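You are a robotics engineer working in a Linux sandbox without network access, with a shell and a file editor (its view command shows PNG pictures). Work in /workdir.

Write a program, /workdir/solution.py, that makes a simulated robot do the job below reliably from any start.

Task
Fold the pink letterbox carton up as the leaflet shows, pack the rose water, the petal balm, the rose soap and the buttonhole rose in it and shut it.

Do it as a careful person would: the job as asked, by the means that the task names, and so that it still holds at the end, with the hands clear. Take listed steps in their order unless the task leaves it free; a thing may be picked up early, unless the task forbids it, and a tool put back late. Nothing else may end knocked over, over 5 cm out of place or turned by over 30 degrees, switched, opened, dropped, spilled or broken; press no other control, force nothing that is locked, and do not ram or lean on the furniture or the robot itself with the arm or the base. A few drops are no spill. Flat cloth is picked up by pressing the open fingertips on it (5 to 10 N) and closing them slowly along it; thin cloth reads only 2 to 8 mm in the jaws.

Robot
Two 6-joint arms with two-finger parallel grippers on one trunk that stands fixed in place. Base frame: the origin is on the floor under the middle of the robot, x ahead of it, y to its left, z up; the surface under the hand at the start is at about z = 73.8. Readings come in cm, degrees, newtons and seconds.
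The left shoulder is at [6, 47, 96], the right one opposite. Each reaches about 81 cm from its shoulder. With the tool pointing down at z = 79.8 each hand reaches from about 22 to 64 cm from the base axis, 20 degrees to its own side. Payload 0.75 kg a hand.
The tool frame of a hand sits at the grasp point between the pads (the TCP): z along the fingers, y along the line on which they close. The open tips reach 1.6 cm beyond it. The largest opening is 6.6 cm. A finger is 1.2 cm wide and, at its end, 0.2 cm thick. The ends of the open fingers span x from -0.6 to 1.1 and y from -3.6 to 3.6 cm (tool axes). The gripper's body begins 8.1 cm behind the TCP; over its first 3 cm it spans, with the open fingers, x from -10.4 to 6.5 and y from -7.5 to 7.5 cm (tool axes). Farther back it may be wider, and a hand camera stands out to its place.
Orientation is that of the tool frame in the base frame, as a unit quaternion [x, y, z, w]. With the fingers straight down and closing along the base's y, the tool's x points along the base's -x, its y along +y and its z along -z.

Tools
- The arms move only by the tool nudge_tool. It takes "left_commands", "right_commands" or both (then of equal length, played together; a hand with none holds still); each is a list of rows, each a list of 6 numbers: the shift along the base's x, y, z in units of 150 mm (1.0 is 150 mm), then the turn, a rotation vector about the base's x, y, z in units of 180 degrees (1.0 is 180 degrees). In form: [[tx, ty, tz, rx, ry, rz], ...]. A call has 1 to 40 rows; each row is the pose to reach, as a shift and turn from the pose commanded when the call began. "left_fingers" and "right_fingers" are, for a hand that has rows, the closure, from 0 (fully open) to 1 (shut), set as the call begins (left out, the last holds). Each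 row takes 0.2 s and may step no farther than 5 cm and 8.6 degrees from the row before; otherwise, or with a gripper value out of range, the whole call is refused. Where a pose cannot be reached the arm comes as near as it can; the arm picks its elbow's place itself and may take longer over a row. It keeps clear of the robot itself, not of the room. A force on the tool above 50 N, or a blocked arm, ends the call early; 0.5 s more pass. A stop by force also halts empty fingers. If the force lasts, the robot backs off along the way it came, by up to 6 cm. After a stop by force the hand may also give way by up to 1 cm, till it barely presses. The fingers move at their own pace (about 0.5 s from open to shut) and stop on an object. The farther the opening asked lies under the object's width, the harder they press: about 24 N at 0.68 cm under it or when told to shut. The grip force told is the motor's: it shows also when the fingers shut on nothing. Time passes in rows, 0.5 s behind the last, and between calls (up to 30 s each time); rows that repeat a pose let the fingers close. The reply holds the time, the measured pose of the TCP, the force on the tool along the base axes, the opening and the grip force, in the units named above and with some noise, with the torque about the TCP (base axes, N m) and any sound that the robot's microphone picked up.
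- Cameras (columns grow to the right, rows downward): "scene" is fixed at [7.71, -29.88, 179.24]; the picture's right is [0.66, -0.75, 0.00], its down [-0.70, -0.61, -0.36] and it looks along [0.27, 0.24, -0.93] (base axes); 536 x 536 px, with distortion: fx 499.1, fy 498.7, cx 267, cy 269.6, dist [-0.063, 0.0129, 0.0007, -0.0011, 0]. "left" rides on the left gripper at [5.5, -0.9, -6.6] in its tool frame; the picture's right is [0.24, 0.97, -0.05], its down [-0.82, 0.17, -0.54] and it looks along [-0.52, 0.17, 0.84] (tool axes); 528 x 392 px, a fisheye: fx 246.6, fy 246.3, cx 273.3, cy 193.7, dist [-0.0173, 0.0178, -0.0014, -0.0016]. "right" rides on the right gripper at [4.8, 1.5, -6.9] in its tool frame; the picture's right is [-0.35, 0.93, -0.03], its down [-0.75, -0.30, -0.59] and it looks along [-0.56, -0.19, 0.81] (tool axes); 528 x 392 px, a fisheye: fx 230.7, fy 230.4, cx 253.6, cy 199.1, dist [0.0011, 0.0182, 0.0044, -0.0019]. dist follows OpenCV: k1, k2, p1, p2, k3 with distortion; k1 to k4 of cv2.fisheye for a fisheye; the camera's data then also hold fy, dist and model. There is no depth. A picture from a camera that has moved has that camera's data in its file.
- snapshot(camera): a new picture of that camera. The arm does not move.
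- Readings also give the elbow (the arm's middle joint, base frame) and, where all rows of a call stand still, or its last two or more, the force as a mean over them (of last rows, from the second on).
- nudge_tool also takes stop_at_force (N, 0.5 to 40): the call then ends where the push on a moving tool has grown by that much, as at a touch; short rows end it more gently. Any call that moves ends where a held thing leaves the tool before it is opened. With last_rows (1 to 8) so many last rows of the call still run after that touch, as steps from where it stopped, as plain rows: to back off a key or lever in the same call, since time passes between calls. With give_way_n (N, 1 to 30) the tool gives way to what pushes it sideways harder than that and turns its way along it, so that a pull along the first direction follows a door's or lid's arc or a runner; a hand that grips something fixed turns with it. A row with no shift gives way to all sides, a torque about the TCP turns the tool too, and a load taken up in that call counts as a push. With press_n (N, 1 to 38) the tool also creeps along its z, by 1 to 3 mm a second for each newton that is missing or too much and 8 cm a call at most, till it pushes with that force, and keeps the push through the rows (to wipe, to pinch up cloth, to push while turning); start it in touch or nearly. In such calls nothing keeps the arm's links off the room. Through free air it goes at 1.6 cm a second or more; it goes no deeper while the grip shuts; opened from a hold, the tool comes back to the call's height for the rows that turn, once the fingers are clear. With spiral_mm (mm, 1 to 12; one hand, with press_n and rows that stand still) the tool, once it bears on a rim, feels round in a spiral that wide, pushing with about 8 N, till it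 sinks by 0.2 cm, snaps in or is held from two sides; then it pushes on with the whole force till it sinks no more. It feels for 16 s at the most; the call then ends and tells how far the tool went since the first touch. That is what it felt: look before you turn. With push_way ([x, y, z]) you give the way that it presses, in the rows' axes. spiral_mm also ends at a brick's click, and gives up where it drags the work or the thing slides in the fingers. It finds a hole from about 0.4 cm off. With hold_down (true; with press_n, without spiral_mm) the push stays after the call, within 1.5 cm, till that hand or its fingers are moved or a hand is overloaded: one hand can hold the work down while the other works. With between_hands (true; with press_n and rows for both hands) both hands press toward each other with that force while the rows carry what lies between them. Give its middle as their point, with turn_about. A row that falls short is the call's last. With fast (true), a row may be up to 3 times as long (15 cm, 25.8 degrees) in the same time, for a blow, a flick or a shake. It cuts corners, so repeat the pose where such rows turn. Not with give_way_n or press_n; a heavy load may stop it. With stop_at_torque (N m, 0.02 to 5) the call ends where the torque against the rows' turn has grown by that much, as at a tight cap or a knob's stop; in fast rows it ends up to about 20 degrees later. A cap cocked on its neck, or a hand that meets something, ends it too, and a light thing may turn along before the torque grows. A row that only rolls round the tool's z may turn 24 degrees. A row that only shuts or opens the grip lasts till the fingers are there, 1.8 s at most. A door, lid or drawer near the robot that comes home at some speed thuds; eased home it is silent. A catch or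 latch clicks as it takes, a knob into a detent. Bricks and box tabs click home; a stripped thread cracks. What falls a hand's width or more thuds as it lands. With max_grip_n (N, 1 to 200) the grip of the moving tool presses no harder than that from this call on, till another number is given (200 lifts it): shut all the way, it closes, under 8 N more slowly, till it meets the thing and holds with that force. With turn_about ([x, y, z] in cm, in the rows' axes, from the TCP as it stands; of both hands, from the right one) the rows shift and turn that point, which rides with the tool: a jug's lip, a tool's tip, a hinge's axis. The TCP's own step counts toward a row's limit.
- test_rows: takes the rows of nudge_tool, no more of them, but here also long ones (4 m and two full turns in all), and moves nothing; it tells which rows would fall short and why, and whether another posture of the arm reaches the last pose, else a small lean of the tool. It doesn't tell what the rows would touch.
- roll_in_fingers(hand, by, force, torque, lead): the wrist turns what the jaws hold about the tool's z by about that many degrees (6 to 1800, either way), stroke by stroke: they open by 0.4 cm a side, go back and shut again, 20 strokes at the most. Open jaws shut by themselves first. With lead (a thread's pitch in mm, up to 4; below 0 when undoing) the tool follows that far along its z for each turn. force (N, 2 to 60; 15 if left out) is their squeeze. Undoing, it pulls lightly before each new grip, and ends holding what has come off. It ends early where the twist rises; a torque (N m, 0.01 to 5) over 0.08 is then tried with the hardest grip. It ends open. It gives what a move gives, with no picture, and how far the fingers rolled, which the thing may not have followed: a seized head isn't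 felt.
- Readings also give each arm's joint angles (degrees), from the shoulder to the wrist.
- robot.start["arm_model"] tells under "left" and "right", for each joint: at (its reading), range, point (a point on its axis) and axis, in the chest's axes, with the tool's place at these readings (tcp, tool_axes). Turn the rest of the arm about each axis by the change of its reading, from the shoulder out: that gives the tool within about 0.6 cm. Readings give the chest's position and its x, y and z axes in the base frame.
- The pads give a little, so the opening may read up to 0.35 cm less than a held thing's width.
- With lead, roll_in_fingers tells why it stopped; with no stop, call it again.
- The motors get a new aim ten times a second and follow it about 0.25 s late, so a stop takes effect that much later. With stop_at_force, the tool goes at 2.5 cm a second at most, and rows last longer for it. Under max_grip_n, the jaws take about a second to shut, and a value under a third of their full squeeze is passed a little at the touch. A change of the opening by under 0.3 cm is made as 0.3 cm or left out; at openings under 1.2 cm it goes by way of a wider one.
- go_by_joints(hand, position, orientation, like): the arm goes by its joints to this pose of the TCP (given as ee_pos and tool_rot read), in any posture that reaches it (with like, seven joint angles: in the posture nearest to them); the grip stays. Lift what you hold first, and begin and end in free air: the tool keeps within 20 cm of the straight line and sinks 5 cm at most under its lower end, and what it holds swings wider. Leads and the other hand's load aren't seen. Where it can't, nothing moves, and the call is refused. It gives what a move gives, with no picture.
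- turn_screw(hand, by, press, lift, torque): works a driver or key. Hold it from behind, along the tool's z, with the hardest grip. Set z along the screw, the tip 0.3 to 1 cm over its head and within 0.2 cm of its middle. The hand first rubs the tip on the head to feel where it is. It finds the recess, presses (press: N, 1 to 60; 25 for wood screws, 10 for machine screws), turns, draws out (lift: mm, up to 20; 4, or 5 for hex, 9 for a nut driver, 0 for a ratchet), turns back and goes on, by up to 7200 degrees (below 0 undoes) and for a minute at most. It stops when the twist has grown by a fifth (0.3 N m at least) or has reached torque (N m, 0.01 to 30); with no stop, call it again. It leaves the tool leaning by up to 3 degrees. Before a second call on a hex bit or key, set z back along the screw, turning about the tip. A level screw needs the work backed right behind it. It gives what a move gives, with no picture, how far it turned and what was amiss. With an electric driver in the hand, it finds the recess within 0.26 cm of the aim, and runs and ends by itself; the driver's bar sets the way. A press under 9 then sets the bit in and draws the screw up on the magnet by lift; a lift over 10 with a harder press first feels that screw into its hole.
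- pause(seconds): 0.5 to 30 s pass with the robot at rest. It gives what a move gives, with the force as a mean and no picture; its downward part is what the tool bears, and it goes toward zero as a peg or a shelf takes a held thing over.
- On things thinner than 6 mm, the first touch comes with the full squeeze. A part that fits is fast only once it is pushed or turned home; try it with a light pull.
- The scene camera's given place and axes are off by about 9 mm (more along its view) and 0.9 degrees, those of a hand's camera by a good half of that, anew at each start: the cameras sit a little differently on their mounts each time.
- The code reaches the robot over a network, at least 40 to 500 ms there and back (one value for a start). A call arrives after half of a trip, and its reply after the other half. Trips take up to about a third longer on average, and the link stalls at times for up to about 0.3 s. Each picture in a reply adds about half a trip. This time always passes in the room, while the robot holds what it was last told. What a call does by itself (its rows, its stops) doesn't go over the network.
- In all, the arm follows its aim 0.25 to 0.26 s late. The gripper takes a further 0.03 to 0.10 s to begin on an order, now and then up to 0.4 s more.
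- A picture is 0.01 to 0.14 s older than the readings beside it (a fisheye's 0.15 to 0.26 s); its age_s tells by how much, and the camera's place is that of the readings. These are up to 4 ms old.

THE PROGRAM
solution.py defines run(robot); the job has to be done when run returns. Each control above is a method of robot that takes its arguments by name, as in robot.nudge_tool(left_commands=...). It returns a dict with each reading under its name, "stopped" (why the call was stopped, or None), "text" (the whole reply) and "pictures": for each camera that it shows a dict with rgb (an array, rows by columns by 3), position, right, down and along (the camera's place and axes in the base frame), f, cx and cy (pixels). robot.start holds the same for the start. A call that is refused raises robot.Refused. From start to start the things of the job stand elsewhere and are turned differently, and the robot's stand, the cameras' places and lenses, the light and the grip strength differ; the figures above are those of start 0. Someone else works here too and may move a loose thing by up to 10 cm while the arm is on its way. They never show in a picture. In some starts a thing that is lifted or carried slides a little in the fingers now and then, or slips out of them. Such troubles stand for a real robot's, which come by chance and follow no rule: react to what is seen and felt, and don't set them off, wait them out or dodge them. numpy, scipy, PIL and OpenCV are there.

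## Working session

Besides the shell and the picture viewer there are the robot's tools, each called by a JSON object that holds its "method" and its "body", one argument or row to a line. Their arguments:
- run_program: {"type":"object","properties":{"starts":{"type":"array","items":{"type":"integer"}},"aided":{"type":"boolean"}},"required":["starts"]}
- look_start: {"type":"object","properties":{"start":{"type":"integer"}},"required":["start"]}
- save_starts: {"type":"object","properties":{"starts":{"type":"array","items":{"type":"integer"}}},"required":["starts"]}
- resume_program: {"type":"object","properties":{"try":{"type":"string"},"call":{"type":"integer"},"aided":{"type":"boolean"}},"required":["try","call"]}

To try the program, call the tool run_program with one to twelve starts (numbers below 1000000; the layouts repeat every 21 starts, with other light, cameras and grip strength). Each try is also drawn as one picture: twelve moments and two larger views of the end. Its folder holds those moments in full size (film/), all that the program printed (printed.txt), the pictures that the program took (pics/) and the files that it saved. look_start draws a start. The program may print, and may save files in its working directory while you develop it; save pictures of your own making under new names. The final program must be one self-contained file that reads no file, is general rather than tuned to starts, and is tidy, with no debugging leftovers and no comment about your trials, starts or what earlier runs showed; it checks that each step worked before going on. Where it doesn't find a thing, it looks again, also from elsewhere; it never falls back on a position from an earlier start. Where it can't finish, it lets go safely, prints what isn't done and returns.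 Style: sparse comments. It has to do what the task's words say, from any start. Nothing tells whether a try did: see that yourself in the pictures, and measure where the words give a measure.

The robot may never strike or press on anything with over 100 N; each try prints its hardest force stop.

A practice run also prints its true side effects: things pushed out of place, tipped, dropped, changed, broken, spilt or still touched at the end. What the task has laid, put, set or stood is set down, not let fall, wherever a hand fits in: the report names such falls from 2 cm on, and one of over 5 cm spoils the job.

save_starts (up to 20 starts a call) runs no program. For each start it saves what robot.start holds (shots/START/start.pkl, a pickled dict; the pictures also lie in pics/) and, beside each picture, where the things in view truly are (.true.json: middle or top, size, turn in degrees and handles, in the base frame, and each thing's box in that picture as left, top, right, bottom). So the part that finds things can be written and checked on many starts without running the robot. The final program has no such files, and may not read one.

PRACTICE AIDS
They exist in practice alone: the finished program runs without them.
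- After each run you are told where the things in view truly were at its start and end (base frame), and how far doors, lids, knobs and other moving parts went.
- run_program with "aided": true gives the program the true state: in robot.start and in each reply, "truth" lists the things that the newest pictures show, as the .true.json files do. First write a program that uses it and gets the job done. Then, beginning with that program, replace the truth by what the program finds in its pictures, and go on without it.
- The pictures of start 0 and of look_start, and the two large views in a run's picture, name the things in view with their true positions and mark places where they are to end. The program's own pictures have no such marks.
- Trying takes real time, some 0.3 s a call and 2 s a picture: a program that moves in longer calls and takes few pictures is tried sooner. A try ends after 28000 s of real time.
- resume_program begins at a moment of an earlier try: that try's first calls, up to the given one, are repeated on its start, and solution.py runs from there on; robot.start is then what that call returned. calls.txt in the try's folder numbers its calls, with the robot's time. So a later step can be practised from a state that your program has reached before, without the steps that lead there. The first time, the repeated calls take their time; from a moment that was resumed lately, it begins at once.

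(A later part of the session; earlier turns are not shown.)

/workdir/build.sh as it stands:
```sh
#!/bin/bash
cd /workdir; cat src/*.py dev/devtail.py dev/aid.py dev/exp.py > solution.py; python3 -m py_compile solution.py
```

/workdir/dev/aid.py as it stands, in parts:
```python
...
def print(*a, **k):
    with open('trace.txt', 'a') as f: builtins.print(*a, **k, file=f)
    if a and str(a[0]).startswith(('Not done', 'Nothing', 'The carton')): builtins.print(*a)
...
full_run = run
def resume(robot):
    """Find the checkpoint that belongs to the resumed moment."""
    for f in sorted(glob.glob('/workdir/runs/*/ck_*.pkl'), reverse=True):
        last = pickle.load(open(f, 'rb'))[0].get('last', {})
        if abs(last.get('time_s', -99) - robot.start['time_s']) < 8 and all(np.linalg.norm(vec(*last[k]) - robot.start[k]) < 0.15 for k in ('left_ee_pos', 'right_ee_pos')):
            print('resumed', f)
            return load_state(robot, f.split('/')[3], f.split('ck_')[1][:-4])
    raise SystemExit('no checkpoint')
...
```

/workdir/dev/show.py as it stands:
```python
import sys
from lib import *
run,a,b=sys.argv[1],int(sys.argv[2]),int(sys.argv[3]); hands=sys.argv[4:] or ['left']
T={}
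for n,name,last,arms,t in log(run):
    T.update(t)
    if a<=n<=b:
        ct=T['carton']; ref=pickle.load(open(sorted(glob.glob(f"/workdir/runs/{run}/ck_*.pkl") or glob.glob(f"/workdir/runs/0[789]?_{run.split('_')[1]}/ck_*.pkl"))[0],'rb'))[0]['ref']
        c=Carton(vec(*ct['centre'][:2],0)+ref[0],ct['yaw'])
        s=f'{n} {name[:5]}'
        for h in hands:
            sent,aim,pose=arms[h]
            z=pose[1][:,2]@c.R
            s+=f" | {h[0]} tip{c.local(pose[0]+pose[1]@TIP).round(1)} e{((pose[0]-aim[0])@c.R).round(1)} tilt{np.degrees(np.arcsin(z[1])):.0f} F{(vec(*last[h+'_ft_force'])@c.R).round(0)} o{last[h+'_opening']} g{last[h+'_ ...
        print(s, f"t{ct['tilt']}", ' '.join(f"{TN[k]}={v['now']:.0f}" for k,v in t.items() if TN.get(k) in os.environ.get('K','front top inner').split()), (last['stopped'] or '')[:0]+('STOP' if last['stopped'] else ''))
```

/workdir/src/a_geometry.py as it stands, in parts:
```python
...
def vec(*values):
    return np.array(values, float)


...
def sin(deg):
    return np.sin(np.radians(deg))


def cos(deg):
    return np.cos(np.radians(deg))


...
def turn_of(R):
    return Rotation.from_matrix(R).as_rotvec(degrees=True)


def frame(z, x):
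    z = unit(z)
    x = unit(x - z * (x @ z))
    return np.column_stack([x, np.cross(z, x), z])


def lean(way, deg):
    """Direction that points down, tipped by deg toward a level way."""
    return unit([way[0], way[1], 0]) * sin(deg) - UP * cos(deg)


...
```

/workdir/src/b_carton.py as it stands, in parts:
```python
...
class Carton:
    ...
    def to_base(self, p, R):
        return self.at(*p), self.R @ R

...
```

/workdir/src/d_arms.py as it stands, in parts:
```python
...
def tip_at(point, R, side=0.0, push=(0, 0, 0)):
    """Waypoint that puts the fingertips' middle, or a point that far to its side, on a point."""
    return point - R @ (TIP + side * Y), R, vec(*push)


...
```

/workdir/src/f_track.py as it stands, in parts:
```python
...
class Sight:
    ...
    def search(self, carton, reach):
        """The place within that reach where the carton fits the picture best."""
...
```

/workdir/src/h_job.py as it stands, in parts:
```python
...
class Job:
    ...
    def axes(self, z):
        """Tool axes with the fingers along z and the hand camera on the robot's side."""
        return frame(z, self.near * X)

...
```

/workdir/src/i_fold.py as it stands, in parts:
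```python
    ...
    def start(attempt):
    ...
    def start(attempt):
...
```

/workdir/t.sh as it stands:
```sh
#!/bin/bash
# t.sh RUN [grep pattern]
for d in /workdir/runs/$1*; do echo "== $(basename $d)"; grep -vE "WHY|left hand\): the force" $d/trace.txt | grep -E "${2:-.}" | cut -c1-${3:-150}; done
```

```bash
cd /workdir/dev && export OMP_NUM_THREADS=1 OPENBLAS_NUM_THREADS=1; for a in "088_start0 185 199" "088_start19 175 189" "088_start16 168 192" "088_start5 216 235"; do echo == $a; python3 show.py $a | grep -v "snaps.*t0[.0]* *$" | cut -c1-150; done; python3 show.py 088_start7 172 186 right | cut -c1-150
```

```text
== 088_start0 185 199
185 nudge | l tip[ -0.2 -20.2   4.1] e[-0.4 -0.1  0.2] tilt46 F[ 6. -2.  4.] o3.0 g0.1 t0 front=39 top=30 inner=4 
186 nudge | l tip[ 0.2 -7.2  3.7] e[ 0.1  0.2 -0.1] tilt46 F[ 6. -6. 14.] o3.19 g3.8 t0 front=91 top=98 inner=14 
187 nudge | l tip[ 0.2 -7.2  3.7] e[ 0.1  0.2 -0.1] tilt46 F[ 7. -6. 12.] o3.19 g4.5 t0 front=91 top=98 inner=14 
188 nudge | l tip[ 0.2 -7.2  4.4] e[ 0.1  0.1 -0.1] tilt46 F[ 2. -3. -2.] o3.13 g2.9 t0 front=90 top=86 inner=8 
189 nudge | l tip[ 0.  -6.4  3.5] e[-0.1  0.1 -0.1] tilt12 F[ 6. -6.  5.] o4.94 g1.0 t0 front=90 top=98 inner=14 
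190 nudge | l tip[ 0.3 -6.4  2.3] e[ 0.2  0.2 -0.3] tilt2 F[ 7. -4.  5.] o4.21 g1.4 t0 front=90 top=98 inner=35 
191 nudge | l tip[ 0.2 -6.7  1.7] e[ 0.1  0.  -0.3] tilt-8 F[ 8. -8.  6.] o3.51 g2.5 t0 front=90 top=98 inner=50 
192 nudge | l tip[ 0.3 -7.9  1.7] e[-0.1 -0.2 -0.2] tilt-0 F[ 8. -9.  0.] o0.84 g23.4 t0 front=90 top=77 inner=103 
193 nudge | l tip[ 0.3 -7.9  1.7] e[-0.1 -0.2 -0.2] tilt-0 F[ 2. -4. -1.] o0.89 g7.3 t0 front=90 top=77 inner=103 
194 nudge | l tip[ 0.2 -7.8  0.8] e[-0.2 -0.2 -0.4] tilt-0 F[-3.  0.  8.] o0.89 g6.1 t0 front=90 top=81 inner=100 
195 nudge | l tip[ 0.2 -7.8  0.8] e[-0.2 -0.2 -0.4] tilt-0 F[ 2. -3. -1.] o0.89 g6.7 t0 front=90 top=81 inner=100 
196 nudge | l tip[ 0.3 -7.5  8.1] e[-0.1  0.2 -0.1] tilt0 F[ 0. -0. -6.] o6.59 g0.0 t0 front=90 top=81 inner=98 
== 088_start19 175 189
175 nudge | l tip[  0.  -20.2   4. ] e[-0.  0.  0.] tilt46 F[ 4. -1.  2.] o3.01 g0.0 t0 inner=12 top=20 front=39 
176 nudge | l tip[-0.1 -7.3  4.6] e[-0.1  0.2  0.7] tilt47 F[ 11. -12.  21.] o3.13 g3.9 t0 inner=23 top=63 front=92 
177 nudge | l tip[-0.1 -7.3  4.6] e[-0.1  0.2  0.7] tilt47 F[ 11. -11.  21.] o3.13 g4.1 t0 inner=23 top=64 front=92 
178 nudge | l tip[-0.1 -7.3  4.9] e[-0.1  0.1  0.4] tilt46 F[-1. -4. -1.] o3.0 g0.1 t0 inner=19 top=60 front=92 
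179 nudge | l tip[-0.4 -6.9  4.3] e[-0.5 -0.2  0.7] tilt13 F[  7. -10.  14.] o4.86 g0.1 t0 inner=56 top=52 front=91 
180 nudge | l tip[ 0.2 -6.8  2.2] e[ 0.1 -0.  -0.4] tilt2 F[ 4. -5.  6.] o4.17 g0.6 t0 inner=55 top=85 front=90 
181 nudge | l tip[ 0.2 -6.8  1.8] e[ 0.2  0.1 -0.2] tilt-8 F[ 6. -7.  5.] o3.4 g1.4 t0 inner=56 top=94 front=89 
182 nudge | l tip[ 0.2 -7.8  1.9] e[-0.   0.1 -0. ] tilt-0 F[ 9. -8.  2.] o0.82 g30.1 t0 inner=113 top=67 front=90 
183 nudge | l tip[ 0.2 -7.8  1.9] e[-0.   0.1 -0. ] tilt-0 F[ 3. -4.  2.] o0.89 g7.3 t0 inner=113 top=67 front=90 
184 nudge | l tip[ 0.1 -7.9  1.2] e[-0.1  0.1 -0. ] tilt-0 F[-1. -1. 14.] o0.92 g7.0 t0 inner=101 top=79 front=90 
185 nudge | l tip[ 0.1 -7.9  1.2] e[-0.1  0.1 -0. ] tilt0 F[ 7. -7.  4.] o0.9 g6.8 t0 inner=101 top=79 front=90 
186 nudge | l tip[ 0.2 -7.8  8.2] e[-0.   0.1  0. ] tilt-0 F[ 0. -0. -5.] o6.6 g0.1 t0 inner=101 top=78 front=90 
== 088_start16 168 192
168 nudge | l tip[ -0.  -16.1   3.7] e[-0.1  0.   0.3] tilt38 F[-6.  4. -6.] o5.96 g0.1 t0 inner=31 top=6 front=-0 
169 nudge | l tip[ -0.  -16.3   3.7] e[-0.1 -0.1  0.3] tilt38 F[-4.  0.  0.] o0.22 g16.8 t0 inner=37 top=10 front=6 
170 nudge | l tip[-0.1 -7.5  9.3] e[-0.1 -0.2 -0.1] tilt-20 F[ 11. -16.   2.] o0.26 g17.6 t0 inner=26 top=8 front=80 
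171 nudge | l tip[ -0.1 -12.6   7.9] e[-0.1 -0.   0.1] tilt3 F[-5.  7. -1.] o0.22 g16.2 t0 inner=36 top=9 front=43 
172 nudge | l tip[ -0.2 -12.7  12.5] e[-0.2  0.1  0.2] tilt3 F[ 1. -1. -4.] o3.02 g0.1 t0 inner=31 top=7 front=40 
176 nudge | l tip[ -0.1 -20.4   3.7] e[-0.1 -0.   0. ] tilt46 F[ 6. -1.  4.] o3.02 g0.1 t0 inner=31 top=7 front=40 
177 nudge | l tip[-0.1 -7.1  4.3] e[-0.1  0.4  0.4] tilt46 F[ 8. -9. 17.] o3.2 g7.0 t0 inner=76 top=33 front=91 
178 nudge | l tip[-0.1 -7.1  4.2] e[-0.1  0.4  0.4] tilt46 F[ 8. -9. 18.] o3.19 g6.7 t0 inner=77 top=33 front=91 
179 nudge | l tip[-0.1 -7.2  4.6] e[-0.1  0.3  0.1] tilt46 F[-1. -2. -2.] o3.14 g5.2 t0 inner=75 top=27 front=90 
180 nudge | l tip[-0.1 -6.6  3.3] e[-0.1 -0.  -0.2] tilt12 F[ 5. -5.  5.] o4.91 g1.1 t0 inner=91 top=31 front=90 
181 nudge | l tip[ 0.2 -6.7  2.1] e[ 0.2 -0.  -0.5] tilt2 F[ 6. -6.  4.] o4.22 g0.2 t0 inner=111 top=31 front=89 
182 nudge | l tip[ 0.2 -6.7  1.9] e[ 0.2  0.1 -0.1] tilt-8 F[ 8. -9.  9.] o3.35 g3.8 t0 inner=116 top=34 front=90 
183 nudge | l tip[ 0.1 -7.8  2. ] e[ 0.1 -0.1  0.1] tilt-1 F[ 14. -12.   7.] o0.86 g17.9 t0 inner=122 top=56 front=91 
184 nudge | l tip[ 0.1 -7.8  2. ] e[ 0.1 -0.1  0.1] tilt-1 F[ 14. -14.   8.] o0.83 g17.5 t0 inner=121 top=59 front=90 
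185 nudge | l tip[ 0.1 -7.8  2. ] e[ 0.1 -0.   0.1] tilt-1 F[ 11. -11.   6.] o0.88 g18.1 t0 inner=123 top=56 front=91 
186 nudge | l tip[ 0.  -7.7  2. ] e[0.  0.1 0.1] tilt-0 F[10. -9.  3.] o1.18 g5.0 t0 inner=121 top=54 front=90 
187 nudge | l tip[-0.  -7.8  0.7] e[-0.  -0.  -0.5] tilt-0 F[ 0. -3. 10.] o0.95 g6.3 t0 inner=120 top=58 front=90 
188 nudge | l tip[-0.1 -7.8  0.7] e[-0.  -0.  -0.5] tilt-0 F[-0. -1.  1.] o0.94 g5.5 t0 inner=120 top=59 front=90 
189 nudge | l tip[-0.1 -7.5  8.1] e[-0.1  0.2 -0.1] tilt-0 F[ 2. -1. -4.] o6.6 g0.0 t0 inner=71 top=31 front=52 
== 088_start5 216 235
216 nudge | l tip[  0.4 -20.3   4.1] e[ 0.  -0.2  0.1] tilt46 F[ 3. -0.  3.] o3.02 g0.0 t0 inner=6 top=16 front=40 
217 nudge | l tip[ 0.2 -7.4  4.7] e[0.1 0.1 0.8] tilt46 F[ 16. -16.  25.] o3.12 g3.0 t0 inner=10 top=70 front=94 
218 nudge | l tip[ 0.2 -7.4  4.7] e[0.1 0.1 0.8] tilt46 F[ 16. -16.  25.] o3.12 g3.3 t0 inner=10 top=71 front=94 
219 nudge | l tip[ 0.2 -7.4  5. ] e[0.1 0.  0.5] tilt46 F[ 1. -5. -1.] o3.02 g0.0 t0 inner=9 top=65 front=93 
220 nudge | l tip[-0.5 -6.9  5.2] e[-0.6 -0.3  1.7] tilt13 F[ 14. -17.  23.] o4.82 g0.0 t0 inner=40 top=51 front=92 
221 nudge | l tip[-0.5 -6.7  5.4] e[-0.6  0.1  2.8] tilt4 F[ 21. -22.  34.] o4.06 g0.1 t0 inner=50 top=46 front=92 
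222 nudge | l tip[-0.6 -6.5  5.3] e[-0.6  0.4  3.4] tilt-6 F[ 22. -21.  36.] o3.33 g0.1 t0 inner=68 top=37 front=92 
223 nudge | l tip[-0.6 -7.4  5.6] e[-0.7  0.3  3.7] tilt2 F[ 24. -23.  36.] o1.33 g33.5 t0 inner=83 top=32 front=91 
224 nudge | l tip[-0.6 -7.5  5.6] e[-0.7  0.3  3.7] tilt2 F[ 24. -22.  36.] o1.3 g32.9 t0 inner=83 top=33 front=91 
225 nudge | l tip[-0.8 -7.7  6.2] e[-0.1 -0.2  0.6] tilt2 F[ 2. -3. -1.] o0.0 g24.3 t0 inner=56 top=44 front=74 
226 nudge | l tip[-0.8 -7.6  6.2] e[-0.2 -0.1  0.6] tilt2 F[ 1. -1. -1.] o6.55 g0.1 t0 inner=55 top=45 front=77 
227 nudge | l tip[-0.7 -7.6 15.4] e[-0.1 -0.1 -0.1] tilt2 F[ 1. -0. -6.] o6.57 g0.0 t0 inner=46 top=38 front=52 
228 go_by | l tip[-0.3 -7.9 15.6] e[ 0.2 -0.3  0. ] tilt1 F[ 8. -8. -3.] o6.57 g0.1 t0 inner=46 top=38 front=52 
229 nudge | l tip[-0.2 -7.8 15.6] e[ 0.2 -0.3 -1. ] tilt1 F[ 8. -8. -2.] o6.57 g0.0 t0 inner=46 top=38 front=52 
230 nudge | l tip[-0.2 -7.8 15.6] e[ 0.2 -0.3 -1. ] tilt1 F[ 8. -7. -2.] o6.57 g0.1 t0 inner=46 top=38 front=52 
231 nudge | l tip[-0.3 -7.9 15.6] e[ 0.2 -0.3 -1. ] tilt1 F[ 9. -7. -4.] o6.57 g0.0 t0 inner=46 top=38 front=52 
232 go_by | l tip[-0.3 -7.9 15.6] e[ 0.2 -0.3 -1. ] tilt1 F[ 8. -7. -2.] o6.57 g0.0 t0 inner=46 top=38 front=52 
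172 nudge | r tip[  0.2 -20.7   3.5] e[ 0.2 -0.1 -0. ] tilt46 F[-7. -1.  3.] o3.01 g0.0 t0 inner=3 top=28 front=37 
173 nudge | r tip[ 0.1 -7.4  4.5] e[0.1 0.2 0.7] tilt46 F[ -8. -13.  21.] o3.08 g2.7 t0 inner=21 top=68 front=91 
174 nudge | r tip[ 0.1 -7.4  4.5] e[0.1 0.2 0.6] tilt46 F[ -8. -13.  21.] o3.08 g2.4 t0 inner=21 top=69 front=91 
175 nudge | r tip[ 0.2 -7.3  5. ] e[0.1 0.2 0.5] tilt46 F[ 0. -4. -1.] o2.97 g0.1 t0 inner=14 top=64 front=91 
176 nudge | r tip[ 0.5 -6.9  3.8] e[ 0.4 -0.3  0.2] tilt12 F[-4. -9.  9.] o4.87 g0.1 t0 inner=53 top=63 front=91 
177 nudge | r tip[ 0.1 -6.9  2.3] e[ 0.1 -0.1 -0.3] tilt2 F[-5. -6.  5.] o4.2 g0.9 t0 inner=64 top=76 front=90 
178 nudge | r tip[ 0.1 -6.9  1.8] e[ 0.  -0.  -0.1] tilt-8 F[-6. -9.  6.] o3.43 g1.0 t0 inner=68 top=83 front=88 
179 nudge | r tip[ 0.1 -7.8  2. ] e[0.1 0.  0.1] tilt-0 F[-9. -9.  5.] o0.8 g30.6 t0 inner=114 top=66 front=90 
180 nudge | r tip[ 0.1 -7.8  2. ] e[0.1 0.  0.1] tilt-0 F[-3. -3.  4.] o0.88 g8.9 t0 inner=114 top=66 front=90 
181 nudge | r tip[ 0.  -7.8  1.6] e[0.1 0.  0.4] tilt-0 F[-5. -5. 19.] o0.91 g7.8 t0 inner=108 top=73 front=90 
182 nudge | r tip[ 0.  -7.8  1.6] e[0.1 0.  0.4] tilt-0 F[-5. -6.  9.] o0.88 g7.2 t0 inner=107 top=73 front=90 
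183 nudge | r tip[-0.  -7.8  8.3] e[0.  0.  0.1] tilt0 F[-2. -1. -4.] o6.58 g0.0 t0 inner=107 top=72 front=90 
```

```bash
cd /workdir && sed -n '/^def fold_front/,/^def press_front_wall/p' runs/085_start2/solution.py | sed -n '/def lock/,$p'; cd dev; export OMP_NUM_THREADS=1 OPENBLAS_NUM_THREADS=1; ../t.sh 085 "lock|click" 100; cat feas2.py
```

```text
    def lock(attempt):
        job.rig.heard = ''
        roll(attempt)
        rear.release()
        rear.travel(on_top(-7.7, 7.5), height=10, jaws=0)
        job.look({'front': 90, 'top': 62, 'inner': 118})
        for y in (-7.7, -8, -7.5):
            rear.move(on_top(y, 7.2))
            job.rig.settle(rear.name)
            rear.move(on_top(y, 6.3), on_top(y, 6, 24), step=0.5, rest=15)
            print('  press', job.carton.local(rear.arm.tip()), rear.arm.load, hand.arm.opening, tr())  # dev
            if 'click' in job.rig.heard:
                break
            rear.move(on_top(y, 7.2))
        hand.release(OPEN)
        rear.move(on_top(y, 6.3), on_top(y, 8), on_top(0, 13), step=1.5)

    job.insist('lift the front wall', start, lambda: job.angle('front') > 22, {'front': 38, 'top': 20, 'inner': 16})
    job.insist('lock the front wall', lock, lambda: job.angle('front') > 82 and job.angle('top', 'inner') > 165,
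               {'front': 89.5, 'top': 85, 'inner': 94}, {'front': 51, 'top': 45, 'inner': 58}, tries=5)
    job.carton = job.carton.folded({name + s: 90 for name in ('side', 'front ear') for s in '+-'})


def press_front_wall(job):
== 085_start2
625s lock the front [308] c43.3,5.7 y178 front=90 inner=120 fe-=90 side-=88 fe+=90 top=59 a0.63 
659s lock the front [329] c43.5,5.8 y176 front=52 inner=71 fe-=86 fe+=86 top=40 a0.70 
693s lock the front [349] c43.6,5.7 y176 front=90 inner=118 fe-=90 side-=91 fe+=90 side+=91 top=62 a
  !! 353 {'heard': 'click, click'}
710s lock the front [359] c43.7,5.9 y175 front=90 inner=98 top=81 a0.57 
== 085_start3
472s lock the front [195] c41.8,4.6 y-179 front=90 inner=119 fe-=90 side-=88 fe+=90 top=61 a0.54  ER
lock the front wall: the arm would meet the robot's body
496s lock the front [211] c41.8,3.6 y-177 front=90 inner=106 top=72 a0.51 
== 085_start5
  !! 218 {'heard': 'click, click'}
471s lock the front [224] c44.6,7.0 y-180 front=90 inner=100 fe-=90 side-=90 fe+=90 side+=90 top=81 
485s lock the front [232] c43.6,0.3 y-178 tilt13 front=90 inner=85 top=94 a0.35  ERR [-0.97  0.7 ] -
lock the front wall: the carton has been moved
523s lock the front [247] c42.1,-7.6 y169 front=90 inner=85 top=94 a0.53 
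== 085_start6
lock the front wall: the inner wall does not go in
535s lock the front [226] c43.2,-7.8 y-2 front=50 inner=38 fe-=87 side-=90 fe+=87 side+=90 top=54 a0
581s lock the front [250] c43.2,-7.8 y-1 front=90 inner=104 fe-=90 fe+=90 top=76 a0.62 
  !! 252 {'heard': 'click, click'}
598s lock the front [258] c42.5,-1.4 y-7 tilt13 front=90 inner=86 top=94 a0.19  ERR [2.09 0.62] 4.5
lock the front wall: the carton has been moved
636s lock the front [273] c42.9,1.9 y-6 front=90 inner=86 top=94 a0.52 
== 085_start7
  !! 193 {'heard': 'click, click'}
436s lock the front [199] c42.6,-5.5 y-3 front=90 inner=100 fe-=90 side-=90 fe+=90 side+=90 top=81 a
lock the front wall: the arm would meet the robot's body
455s lock the front [213] c39.8,-3.1 y-13 tilt12 front=90 inner=99 wing+=2 top=80 a0.26  ERR [0.22 0
  !! 214 {'stopped in row 12 (right hand)': 'the arm was blocked (hand on something outside); the co
== 085_start8
  !! 162 {'heard': 'click, click'}
416s lock the front [168] c43.3,-6.8 y1 front=90 inner=100 fe-=90 side-=90 fe+=90 side+=90 top=81 a0
434s lock the front [177] c43.3,-6.9 y1 front=90 inner=86 top=94 a0.52  ERR [-0.33  0.07] -0.0
from feas import *
import sys
def lines(rec,pose):
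    groups=[]
    for r in rec:
        if not groups or groups[-1][0][4]!=r[4]: groups.append([])
        groups[-1].append(r)
    for g in groups:
        j=judge(g,pose); v={k:x[0] for k,x in j.items()}
        if v['far']>56.5 or v['plat']>-2 or v['q5']<20 or v['q5h']>115 or v['q6']>155: print(f"{g[0][4]:16}",' '.join(f'{k}={x:.1f}' for k,x in v.items()))
if __name__=='__main__':
    ph=int(sys.argv[1]); pose=tuple(map(float,sys.argv[2:5]))
    lines(rehearse(ph,pose),pose)
```

```bash
cd /workdir && sed -n '/^def fold_front/,/def lock/p' runs/085_start2/solution.py | sed -n '/def on_top/,/def start/p;/def roll/,$p'; ls runs/088_start16/ runs/088_start7 | tr '\n' ' '; grep -n "test_rows" -r dev/*.py | head; sed -n 170,177p runs/088_start16/calls.txt
```

```text
    def on_top(y, height, down=0):
        return tip_at(vec(7 * job.near, y, height), frame(lean(-job.near * X - Y, 50), Y - job.near * X), 0, -down * UP)

    def start(attempt):
    def roll(attempt):
        hold_blank(job)
        now, curl = job.angle('front') - 3, min(job.angle('top', 'inner'), 120)
        if curl < 70:
            hand.travel(over(now, curl, 30, off=3), height=12, jaws=5.6)
            hand.move(over(now, curl, 30), *[over(a, max(t, curl)) for a, t in ((60, 30), (80, 50), (85, 70))],
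                      over(87, 90, down=3), over(88, 120, 12, down=5), step=0.8)
        else:
            tilt = 86 - 0.7 * max(now, 45)
            hand.travel(over(now, curl - 25, tilt, OPEN), height=12, jaws=OPEN)
            hand.move(over(now, curl - 8, tilt, OPEN))
            hand.move(over(now, curl, tilt, 4.9), over(70, max(curl, 100), 40, 4.9), over(87, max(curl, 110), 26, 4.9),
                      over(88, 122, 12, 4.9, down=5), step=0.8, jaws=4.9)
        hand.move(over(88, 140, 2, 4.2, 4.3, 7), step=0.5, jaws=4.2)
        hand.move(over(89, 153, -8, 3.4, 4.6, 5), step=0.5, jaws=3.4)
        # As the hand rights itself, the inner pad lifts the tabs over the bottom.
        hand.move(hand.here(), job.tip((x, -7.6, 1.6), -7), job.tip((x, -7.8, 1.8 + 0.1 * attempt), 1 + attempt), step=0.3, rest=6, jaws=0)
        if not 0.6 < hand.arm.opening < 1.25:
            raise Missed('the inner wall does not go in')
        hand.ease_grip(6)
        hand.move(job.tip((x, -7.8, 1.2), push=-10 * UP), step=0.2, rest=3)
        hand.holds = 'wall'

    def lock(attempt):
runs/088_start16/: calls.txt ck_109.pkl ck_121.pkl ck_134.pkl ck_146.pkl ck_154.pkl ck_162.pkl ck_175.pkl ck_46.pkl ck_80.pkl ck_90.pkl film film.png log.pkl looks.pkl pics printed.txt solution.py trace.txt  runs/088_start7: calls.txt ck_105.pkl ck_117.pkl ck_130.pkl ck_142.pkl ck_150.pkl ck_158.pkl ck_171.pkl ck_46.pkl ck_76.pkl ck_86.pkl film film.png log.pkl looks.pkl pics printed.txt solution.py trace.txt 170 395.9 s nudge_tool
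171 398.3 s nudge_tool
172 400.6 s nudge_tool
173 400.8 s snapshot
174 401.1 s snapshot
175 401.4 s snapshot
176 406.5 s nudge_tool
177 415.3 s nudge_tool
```

```bash
cd /workdir && cat > dev/exp.py <<'E'
def run(robot):
    t = robot.start['time_s']
    if t < 1: return full_run(robot)
    job = resume(robot); c = job.carton; n = job.near
    def rows(hand, ways):
        p0, R0 = hand.arm.sent
        return [np.r_[(p - p0) / 15, turn_of(R @ R0.T) / 180].tolist() for p, R in (c.to_base(*w[:2]) for w in ways)]
    first = True
    for xf, side in ((0, 0), (3, 0), (-3, 0), (0, 15), (0, -15), (2, 15), (-2, -15)):
      for flip in (1, -1):
        out = []
        for xr, az in ((-7, 0), (-5, 0), (-4, -15), (-6, -15), (4, 15), (6, 15), (5, 0), (7, 0)):
            f = tip_at(vec(xf * n, -7.8, 1.9), job.axes(lean(-n * X, side)))
            R = frame(lean(vec(-n * sin(az), -cos(az), 0), 70), flip * n * X)
            r = [tip_at(vec(xr * n, y, z), R) for y, z in ((8, 10), (-9.3, 7.3))]
            rep = robot.test_rows(**{job.fore.name + '_commands': rows(job.fore, [f, f]), job.rear.name + '_commands': rows(job.rear, r)})
            if first: builtins.print(rep['text'][:600]); first = False
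            m = re.search(r'short by ([\d.]+)', rep['text'])
            out.append(f"{xr},{az}:{m[1] + ('b' if 'body' in rep['text'] or 'other' in rep['text'] else 'r') if m else 'ok'}")
        builtins.print(xf, side, flip, *out)
E
./build.sh
```

```text
(no output)
```

{"method": "resume_program", "body": {
  "try": "088_start16",
  "call": 175,
  "aided": true
}}

```text
start 16: the program ran to its end; ended at 425 s after 112 calls; force stops 0; side effects: giftbox is still touched; picture: runs/089_start16/film.png
truly, at the start (base frame, cm): pink letterbox carton middle [42.0, 2.1, 73.4], turned 180.0 degrees; rose water middle [38.4, -44.6, 74.7], turned -83.0 degrees; pink letterbox carton inside top [42.0, 2.0, 73.6], turned 180.0 degrees; petal balm middle [34.3, 27.0, 74.5], turned 179.0 degrees; rose soap middle [64.8, 32.3, 74.4], turned -94.0 degrees; buttonhole rose middle [55.3, -29.5, 76.2], turned -62.0 degrees; pink letterbox carton wall top middle [42.1, 16.0, 73.4], turned to -0.0 degrees (shut 90.0, open 0.0); pink letterbox carton front wall middle [42.1, 13.0, 73.4], turned to -0.0 degrees (shut 90.0, open 0.0); pink letterbox carton inner wall middle [42.1, 18.9, 73.4], turned to -0.0 degrees (shut 90.0, open 0.0); pink letterbox carton right front ear middle [29.3, 13.0, 73.4], turned to -0.0 degrees (shut 90.0, open 0.0); pink letterbox carton lid middle [41.9, -19.0, 73.4], turned to 0.0 degrees (shut 90.0, open 0.0); pink letterbox carton right lid wing middle [30.2, -19.3, 73.4], turned to 0.0 degrees (shut 90.0, open 0.0); pink letterbox carton right side middle [29.2, 2.2, 73.4], turned to 0.0 degrees (shut 90.0, open 0.0); pink letterbox carton lid flap middle [41.9, -28.8, 73.4], turned to 0.0 degrees (shut 90.0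, open 0.0); pink letterbox carton left front ear middle [54.9, 12.8, 73.4], turned to -0.0 degrees (shut 90.0, open 0.0); pink letterbox carton back wall middle [42.0, -8.7, 73.4], turned to -0.0 degrees (shut 90.0, open 0.0)
truly, at the end (base frame, cm): pink letterbox carton middle [42.3, 3.4, 73.4], turned -180.0 degrees; rose water middle [38.4, -44.6, 74.7], turned -83.0 degrees; pink letterbox carton inside top [42.3, 3.2, 73.6], turned -180.0 degrees; petal balm middle [32.0, 30.3, 74.5], turned -141.0 degrees; rose soap middle [64.8, 32.3, 74.4], turned -94.0 degrees; buttonhole rose middle [52.0, -36.2, 76.2], turned -65.0 degrees; pink letterbox carton back wall middle [42.3, -7.4, 73.4], turned to 0.0 degrees (shut 90.0, open 0.0); pink letterbox carton inner wall middle [42.3, 16.6, 79.9], turned to 31.2 degrees (shut 90.0, open 0.0); pink letterbox carton wall top middle [42.3, 15.9, 77.1], turned to 7.1 degrees (shut 90.0, open 0.0); pink letterbox carton right side middle [32.0, 3.4, 76.1], turned to 86.2 degrees (shut 90.0, open 0.0); pink letterbox carton left side middle [52.7, 3.4, 76.1], turned to 84.9 degrees (shut 90.0, open 0.0); pink letterbox carton front wall middle [42.3, 13.6, 75.1], turned to 39.6 degrees (shut 90.0, open 0.0); pink letterbox carton right back ear middle [30.1, -6.7, 76.0], turned to -40.1 degrees (shut 90.0, open 0.0); pink letterbox carton left back ear middle [54.5, -6.7, 75.9], turned to -37.6 degrees (shut 90.0, open 0.0); pink letterbox carton left front ear middle [49.8, 11.5, 76.3], turned to 85.0 degrees (shut 90.0, open 0.0); pink letterbox carton right front ear middle [34.9, 11.4, 76.3], turned to 85.2 degrees (shut 90.0, open 0.0)
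truly, parts that move: pink letterbox carton wall top turns from 90 (shut) to 0 (open) degrees: -0 at the start, -0 to 19.2 on the way, 7.1 at the end; pink letterbox carton front wall turns from 90 (shut) to 0 (open) degrees: -0 at the start, -0 to 80.4 on the way, 39.6 at the end; pink letterbox carton inner wall turns from 90 (shut) to 0 (open) degrees: -0 at the start, -0 to 66.6 on the way, 31.2 at the end; pink letterbox carton right front ear turns from 90 (shut) to 0 (open) degrees: -0 at the start, -66.9 to 148.5 on the way, 85.2 at the end; pink letterbox carton lid turns from 90 (shut) to 0 (open) degrees: 0 at the start, 0 to 0 on the way, -0 at the end; pink letterbox carton right lid wing turns from 90 (shut) to 0 (open) degrees: 0 at the start, 0 to 0.1 on the way, 0.1 at the end; pink letterbox carton right side turns from 90 (shut) to 0 (open) degrees: 0 at the start, 0 to 159.4 on the way, 86.2 at the end; pink letterbox carton lid flap turns from 90 (shut) to 0 (open) degrees: 0 at the start, 0 to 0 on the way, 0 at the end
right hand would fall short: row 2 (row 2: joint 2 at its end (1 is at the shoulder); short by 1.7 cm and 0.0 degrees; no clear posture reaches the last pose from here; it does with the tool turned by [0.0, -5.0, -14.0] degrees about the base axes)
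0 0 1 -7,0:1.7r -5,0:ok -4,-15:4.7r -6,-15:6.9r 4,15:ok 6,15:ok 5,0:ok 7,0:ok
0 0 -1 -7,0:6.8r -5,0:6.6b -4,-15:5.8r -6,-15:5.8r 4,15:7.1b 6,15:7.7b 5,0:7.0b 7,0:7.7b
3 0 1 -7,0:1.7r -5,0:ok -4,-15:4.7r -6,-15:6.9r 4,15:ok 6,15:ok 5,0:0.4b 7,0:ok
3 0 -1 -7,0:6.8r -5,0:6.6b -4,-15:5.8r -6,-15:5.8r 4,15:7.1b 6,15:7.7b 5,0:7.0b 7,0:7.7b
-3 0 1 -7,0:1.7r -5,0:ok -4,-15:4.7r -6,-15:6.9r 4,15:ok 6,15:ok 5,0:ok 7,0:ok
-3 0 -1 -7,0:6.8r -5,0:6.6b -4,-15:5.8r -6,-15:5.8r 4,15:7.1b 6,15:7.7b 5,0:7.0b 7,0:7.7b
0 15 1 -7,0:1.7r -5,0:ok -4,-15:4.7r -6,-15:6.9r 4,15:0.4b 6,15:ok 5,0:ok 7,0:ok
0 15 -1 -7,0:6.8r -5,0:6.6b -4,-15:5.8r -6,-15:5.8r 4,15:7.1b 6,15:7.7b 5,0:7.0b 7,0:7.7b
0 -15 1 -7,0:1.9r -5,0:1.0b -4,-15:4.7r -6,-15:6.9r 4,15:ok 6,15:ok 5,0:ok 7,0:ok
0 -15 -1 -7,0:6.8r -5,0:6.6b -4,-15:5.8r -6,-15:5.8r 4,15:7.1b 6,15:7.7b 5,0:7.0b 7,0:7.7b
2 15 1 -7,0:1.7r -5,0:ok -4,-15:4.7r -6,-15:6.9r 4,15:0.9b 6,15:0.6b 5,0:0.6b 7,0:0.4b
2 15 -1 -7,0:6.8r -5,0:6.6b -4,-15:5.8r -6,-15:5.8r 4,15:7.1b 6,15:7.7b 5,0:7.0b 7,0:7.7b
-2 -15 1 -7,0:1.7r -5,0:1.6b -4,-15:4.7r -6,-15:6.9r 4,15:ok 6,15:ok 5,0:ok 7,0:ok
-2 -15 -1 -7,0:6.8r -5,0:6.6b -4,-15:5.8r -6,-15:5.8r 4,15:7.1b 6,15:7.7b 5,0:7.0b 7,0:7.7b
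```

```bash
cd /workdir/dev && export OMP_NUM_THREADS=1 OPENBLAS_NUM_THREADS=1; for a in "088_start16 193 216" "085_start6 206 218 right" "085_start2 298 306" "085_start3 185 193" "088_start7 187 207 right" "088_start5 270 277"; do echo == $a; python3 show.py $a | grep -v "snaps" | cut -c1-150 | sed 's/nudge | . //'; done
```

```text
== 088_start16 193 216
193 tip[ -0.2 -11.7   5.5] e[-0.1  0.1  0. ] tilt52 F[ 7. -3.  4.] o6.6 g0.2 t0 inner=71 top=31 front=52 
194 tip[ -0.2 -10.8   4.7] e[-0.1  0.1 -0. ] tilt52 F[ 6. -4.  4.] o6.6 g0.0 t0 inner=71 top=31 front=52 
195 tip[-0.4 -8.   5. ] e[-0.3 -0.1  0.1] tilt40 F[ 1. -3. -5.] o4.92 g1.0 t0 inner=72 top=31 front=65 
196 tip[-0.2 -6.8  3.4] e[-0.1  0.  -0.2] tilt12 F[ 4. -6.  5.] o4.94 g0.6 t0 inner=90 top=36 front=79 
197 tip[ 0.1 -7.   2.1] e[ 0.2 -0.  -0.5] tilt2 F[ 5. -6.  4.] o4.1 g1.2 t0 inner=108 top=37 front=87 
198 tip[ 0.2 -7.1  1.4] e[ 0.3 -0.  -0.5] tilt-8 F[ 7. -8.  2.] o3.44 g0.7 t0 inner=111 top=44 front=88 
199 tip[ 0.2 -7.9  1.6] e[ 0.2  0.2 -0.3] tilt0 F[ 6. -4. -3.] o0.82 g26.8 t1 inner=120 top=59 front=90 
200 tip[ 0.3 -7.9  1.6] e[ 0.2  0.2 -0.3] tilt0 F[ 7. -6. -2.] o0.88 g6.7 t1 inner=120 top=59 front=90 
201 tip[ 0.2 -7.9  0.6] e[ 0.2  0.2 -0.6] tilt-0 F[ 5. -4.  7.] o0.9 g5.2 t0 inner=119 top=60 front=90 
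202 tip[ 0.2 -7.9  0.6] e[ 0.2  0.2 -0.6] tilt-0 F[ 5. -5. -1.] o0.9 g4.6 t0 inner=119 top=60 front=90 
203 tip[ 0.  -7.8  8.2] e[0.  0.3 0. ] tilt-0 F[ 0. -0. -5.] o6.59 g0.1 t0 inner=72 top=34 front=52 
207 tip[ -0.2 -11.3   5.2] e[-0.2  0.1 -0.1] tilt52 F[ 7. -4.  3.] o6.59 g0.1 t0 inner=72 top=34 front=52 
208 tip[ -0.1 -10.5   4.5] e[-0.1  0.1 -0. ] tilt52 F[ 7. -4.  3.] o6.59 g0.1 t0 inner=72 top=34 front=52 
209 tip[-0.2 -7.8  4.7] e[-0.2 -0.2  0.1] tilt40 F[ 2. -3. -4.] o4.92 g0.4 t0 inner=73 top=34 front=66 
210 tip[ 0.1 -6.6  3.2] e[ 0.1  0.1 -0.4] tilt12 F[ 6. -6.  4.] o4.94 g1.3 t0 inner=86 top=36 front=76 
211 tip[ 0.1 -6.8  2.4] e[ 0.1  0.  -0.2] tilt2 F[ 4. -4.  8.] o4.44 g13.4 t0 inner=106 top=18 front=78 
212 tip[ 0.1 -6.9  2.1] e[0.1 0.1 0.2] tilt-8 F[ 9. -9. 10.] o4.28 g22.8 t0 inner=118 top=12 front=83 
213 tip[ 0.1 -6.9  2.3] e[0.1 0.9 0.4] tilt1 F[2. 1. 2.] o4.34 g24.4 t0 inner=115 top=7 front=78 
214 tip[ 0.1 -6.9  2.3] e[0.1 0.9 0.4] tilt1 F[3. 2. 7.] o4.34 g24.7 t0 inner=115 top=8 front=78 
215 tip[ 0.1 -6.8  2.5] e[-0.   0.1  0.1] tilt1 F[  8. -10.  -2.] o4.34 g24.8 t0 inner=114 top=8 front=78 
216 tip[ 0.  -6.7  2.6] e[-0.   0.2  0.2] tilt1 F[ 2. -4. -2.] o6.6 g0.1 t0 inner=72 top=19 front=69 
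== 085_start6 206 218 right
206 tip[  0.  -12.7  12.5] e[0.  0.1 0.2] tilt3 F[-2. -1. -5.] o3.01 g0.0 t0 inner=6 top=16 front=41 
210 tip[  6.2 -20.3   6.2] e[ 0.1 -0.   0.1] tilt30 F[3. 1. 3.] o5.61 g0.0 t0 inner=6 top=16 front=41 
211 tip[ 6.4 -7.   3.5] e[ 0.1 -0.1 -0.1] tilt12 F[-9. -5.  6.] o5.63 g1.2 t0 inner=18 top=94 front=91 
212 tip[ 5.9 -6.6  2.1] e[-0.4  0.2 -0.5] tilt2 F[-10.  -7.   4.] o4.28 g1.4 t0 inner=40 top=97 front=89 
213 tip[ 6.1 -7.   1.5] e[-0.2 -0.1 -0.4] tilt-8 F[-13. -11.   6.] o3.49 g2.8 t0 inner=54 top=97 front=89 
214 tip[ 6.2 -7.4  1.7] e[-0.1  0.4 -0.1] tilt1 F[13. 12. -5.] o2.1 g22.2 t0 inner=68 top=93 front=89 
215 tip[ 6.1 -7.4  1.7] e[-0.1  0.4 -0.1] tilt1 F[13. 12. -6.] o2.09 g21.3 t0 inner=69 top=92 front=89 
216 tip[ 6.1 -7.4  1.7] e[ 0. -0. -0.] tilt1 F[-13. -11.   5.] o2.07 g20.9 t0 inner=70 top=92 front=89 
217 tip[ 6.1 -7.   1.7] e[-0.1  0.2 -0. ] tilt2 F[-10.  -6.   2.] o6.59 g0.1 t0 inner=54 top=82 front=86 
218 tip[ 6.2 -7.  11.6] e[-0.1  0.2 -0.1] tilt1 F[ 5.  3. -3.] o6.59 g0.0 t0 inner=38 top=54 front=50 
== 085_start2 298 306
298 tip[-6.2 -7.8  1.5] e[ 0.3 -0.1 -0.3] tilt1 F[-2.  2. -6.] o0.83 g20.5 t0 front=90 top=59 inner=121 
299 tip[-6.2 -7.8  1.5] e[ 0.3 -0.1 -0.3] tilt1 F[-1.  1. -6.] o0.83 g20.5 t0 front=90 top=59 inner=121 
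300 tip[-6.3 -7.6  1.6] e[ 0.3  0.1 -0.2] tilt1 F[-11.  11.   0.] o1.39 g1.1 t0 front=90 top=54 inner=119 
301 tip[-6.2 -7.8  1.6] e[ 0.2 -0.  -0.2] tilt1 F[-7.  5.  0.] o1.03 g5.2 t0 front=90 top=57 inner=121 
302 tip[-6.1 -7.9  0.3] e[ 0.3 -0.1 -0.9] tilt-0 F[-1.  1.  7.] o0.94 g5.1 t0 front=90 top=59 inner=120 
303 tip[-6.1 -7.9  0.3] e[ 0.3 -0.1 -0.9] tilt-0 F[ 2. -1. 14.] o0.94 g4.9 t0 front=90 top=59 inner=120 
304 tip[-6.1 -7.9  0.3] e[ 0.3 -0.1 -0.9] tilt-0 F[ 1. -1. 13.] o0.94 g5.2 t0 front=90 top=59 inner=120 
305 tip[-6.1 -7.9  0.3] e[ 0.3 -0.1 -0.9] tilt-0 F[-0.  0. 12.] o0.94 g5.3 t0 front=90 top=59 inner=120 
== 085_start3 185 193
185 tip[-6.3 -7.   2. ] e[ 0.3 -0.1 -0.6] tilt2 F[ 8. -7.  5.] o4.22 g0.2 t0 front=88 top=28 inner=114 
186 tip[-6.3 -6.9  1.5] e[ 0.2  0.1 -0.5] tilt-8 F[10. -9.  4.] o3.46 g0.8 t0 front=89 top=27 inner=124 
187 tip[-6.3 -7.9  1.5] e[ 0.1  0.1 -0.3] tilt1 F[-13.  13.  -3.] o0.79 g33.2 t0 front=90 top=58 inner=122 
188 tip[-6.3 -7.9  1.5] e[ 0.1  0.1 -0.3] tilt1 F[-8.  8. -5.] o0.89 g8.0 t0 front=90 top=58 inner=120 
189 tip[-6.4 -7.9  1.1] e[ 0.   0.1 -0.1] tilt-0 F[ 9. -7. 12.] o0.89 g7.1 t0 front=90 top=60 inner=119 
190 tip[-6.3 -7.9  1. ] e[-0.   0.1 -0.2] tilt-0 F[ 8. -7. 11.] o0.89 g6.9 t0 front=90 top=60 inner=119 
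191 tip[-6.3 -7.9  1. ] e[ 0.   0.1 -0.2] tilt-0 F[ 8. -7. 11.] o0.89 g6.5 t0 front=90 top=61 inner=119 
192 tip[-6.3 -7.9  1. ] e[-0.   0.1 -0.2] tilt-0 F[ 8. -7. 11.] o0.89 g7.3 t0 front=90 top=61 inner=119 
== 088_start7 187 207 right
187 tip[ 0.1 -7.   4.4] e[ 0.1 -0.  -0.3] tilt25 F[3. 2. 3.] o6.58 g0.2 t0 inner=107 top=72 front=90 
188 tip[ 0.1 -7.   3.3] e[ 0.1  0.1 -0.1] tilt26 F[2. 1. 3.] o6.58 g0.0 t0 inner=107 top=72 front=90 
189 tip[ 0.1 -7.3  3.8] e[0.1 0.1 0.2] tilt40 F[ 3.  1. -0.] o4.87 g0.0 t0 inner=107 top=72 front=90 
190 tip[-0.4 -6.8  2.9] e[-0.3 -0.2 -0.7] tilt12 F[-8. -8.  2.] o4.87 g0.2 t0 inner=107 top=72 front=90 
191 tip[-0.3 -7.   1.7] e[-0.2 -0.3 -0.9] tilt1 F[-7. -7.  1.] o4.17 g0.0 t0 inner=107 top=72 front=90 
192 tip[-0.4 -7.1  1.2] e[-0.3 -0.2 -0.7] tilt-8 F[-8. -9.  1.] o3.39 g0.0 t0 inner=107 top=72 front=90 
193 tip[-0.2 -7.8  1.6] e[-0.1  0.1 -0.3] tilt-0 F[-7. -6. -2.] o0.8 g33.1 t1 inner=114 top=66 front=90 
194 tip[-0.2 -7.8  1.6] e[-0.1  0.1 -0.3] tilt-0 F[-3. -5. -2.] o0.88 g6.9 t1 inner=114 top=66 front=90 
195 tip[-0.2 -7.8  1.3] e[-0.   0.1  0.1] tilt-0 F[-1. -1. 17.] o0.88 g6.9 t0 inner=112 top=68 front=90 
196 tip[-0.2 -7.8  1.3] e[-0.   0.1  0.1] tilt-0 F[-5. -5.  7.] o0.88 g7.0 t0 inner=111 top=69 front=90 
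197 tip[-0.2 -7.7  8.3] e[-0.1  0.2  0.1] tilt0 F[-2. -2. -5.] o6.58 g0.0 t0 inner=66 top=43 front=52 
201 tip[ -0.  -11.3   4.9] e[-0.  -0.  -0.1] tilt54 F[-6. -3.  4.] o6.58 g0.1 t0 inner=66 top=43 front=52 
202 tip[  0.1 -10.4   4.1] e[ 0.1  0.  -0. ] tilt54 F[-6. -4.  4.] o6.58 g0.0 t0 inner=66 top=43 front=52 
203 tip[ 0.3 -7.6  4.5] e[ 0.3 -0.2  0.3] tilt40 F[-2. -5. -3.] o4.9 g0.9 t0 inner=66 top=43 front=69 
204 tip[ 0.1 -6.7  3.3] e[ 0.1 -0.2 -0.3] tilt12 F[-6. -6.  3.] o4.9 g0.5 t0 inner=76 top=50 front=81 
205 tip[-0.1 -6.9  2. ] e[-0.1 -0.2 -0.6] tilt2 F[-6. -7.  4.] o4.2 g0.3 t0 inner=92 top=51 front=86 
206 tip[-0.1 -7.   1.5] e[-0.1 -0.2 -0.5] tilt-8 F[ -8. -10.   4.] o3.18 g0.9 t0 inner=98 top=57 front=90 
207 tip[-0.2 -8.   1.5] e[ 0.2  0.2 -0.4] tilt-9 F[-5. -7.  7.] o1.05 g33.2 t0 inner=114 top=66 front=90 STOP
== 088_start5 270 277
270 tip[  0.1 -11.4   5.4] e[-0.  -0.1  0.1] tilt52 F[ 8. -2.  3.] o6.57 g0.1 t0 inner=70 top=38 front=52 
271 tip[  0.  -10.5   4.2] e[-0.1 -0.1 -0.1] tilt52 F[ 7. -4.  4.] o6.57 g0.0 t0 inner=70 top=38 front=52 
272 tip[-0.  -7.8  4.6] e[-0.1 -0.2  0.2] tilt40 F[ 2. -3. -4.] o4.88 g0.7 t0 inner=70 top=38 front=67 
273 tip[ 0.1 -6.7  3.3] e[ 0.  -0.1 -0.2] tilt12 F[ 8. -7.  4.] o4.86 g0.2 t0 inner=83 top=44 front=80 
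274 tip[ 0.4 -6.7  1.9] e[ 0.3  0.1 -0.8] tilt2 F[ 8. -5.  1.] o4.19 g0.5 t0 inner=96 top=44 front=85 
275 tip[ 0.5 -6.9  1.2] e[ 0.4 -0.1 -0.7] tilt-9 F[ 0. -0.  2.] o3.22 g2.3 t0 inner=107 top=45 front=90 STOP
276 tip[ 0.4 -6.9  1.2] e[ 0.3 -0.1 -0.8] tilt-9 F[-3.  2.  3.] o3.22 g2.5 t0 inner=106 top=47 front=90 
277 tip[ 0.4 -8.1  1.1] e[ 0.1  0.1 -0.9] tilt-10 F[ 5. -8.  5.] o1.1 g32.6 t0 inner=121 top=59 front=90 STOP
```

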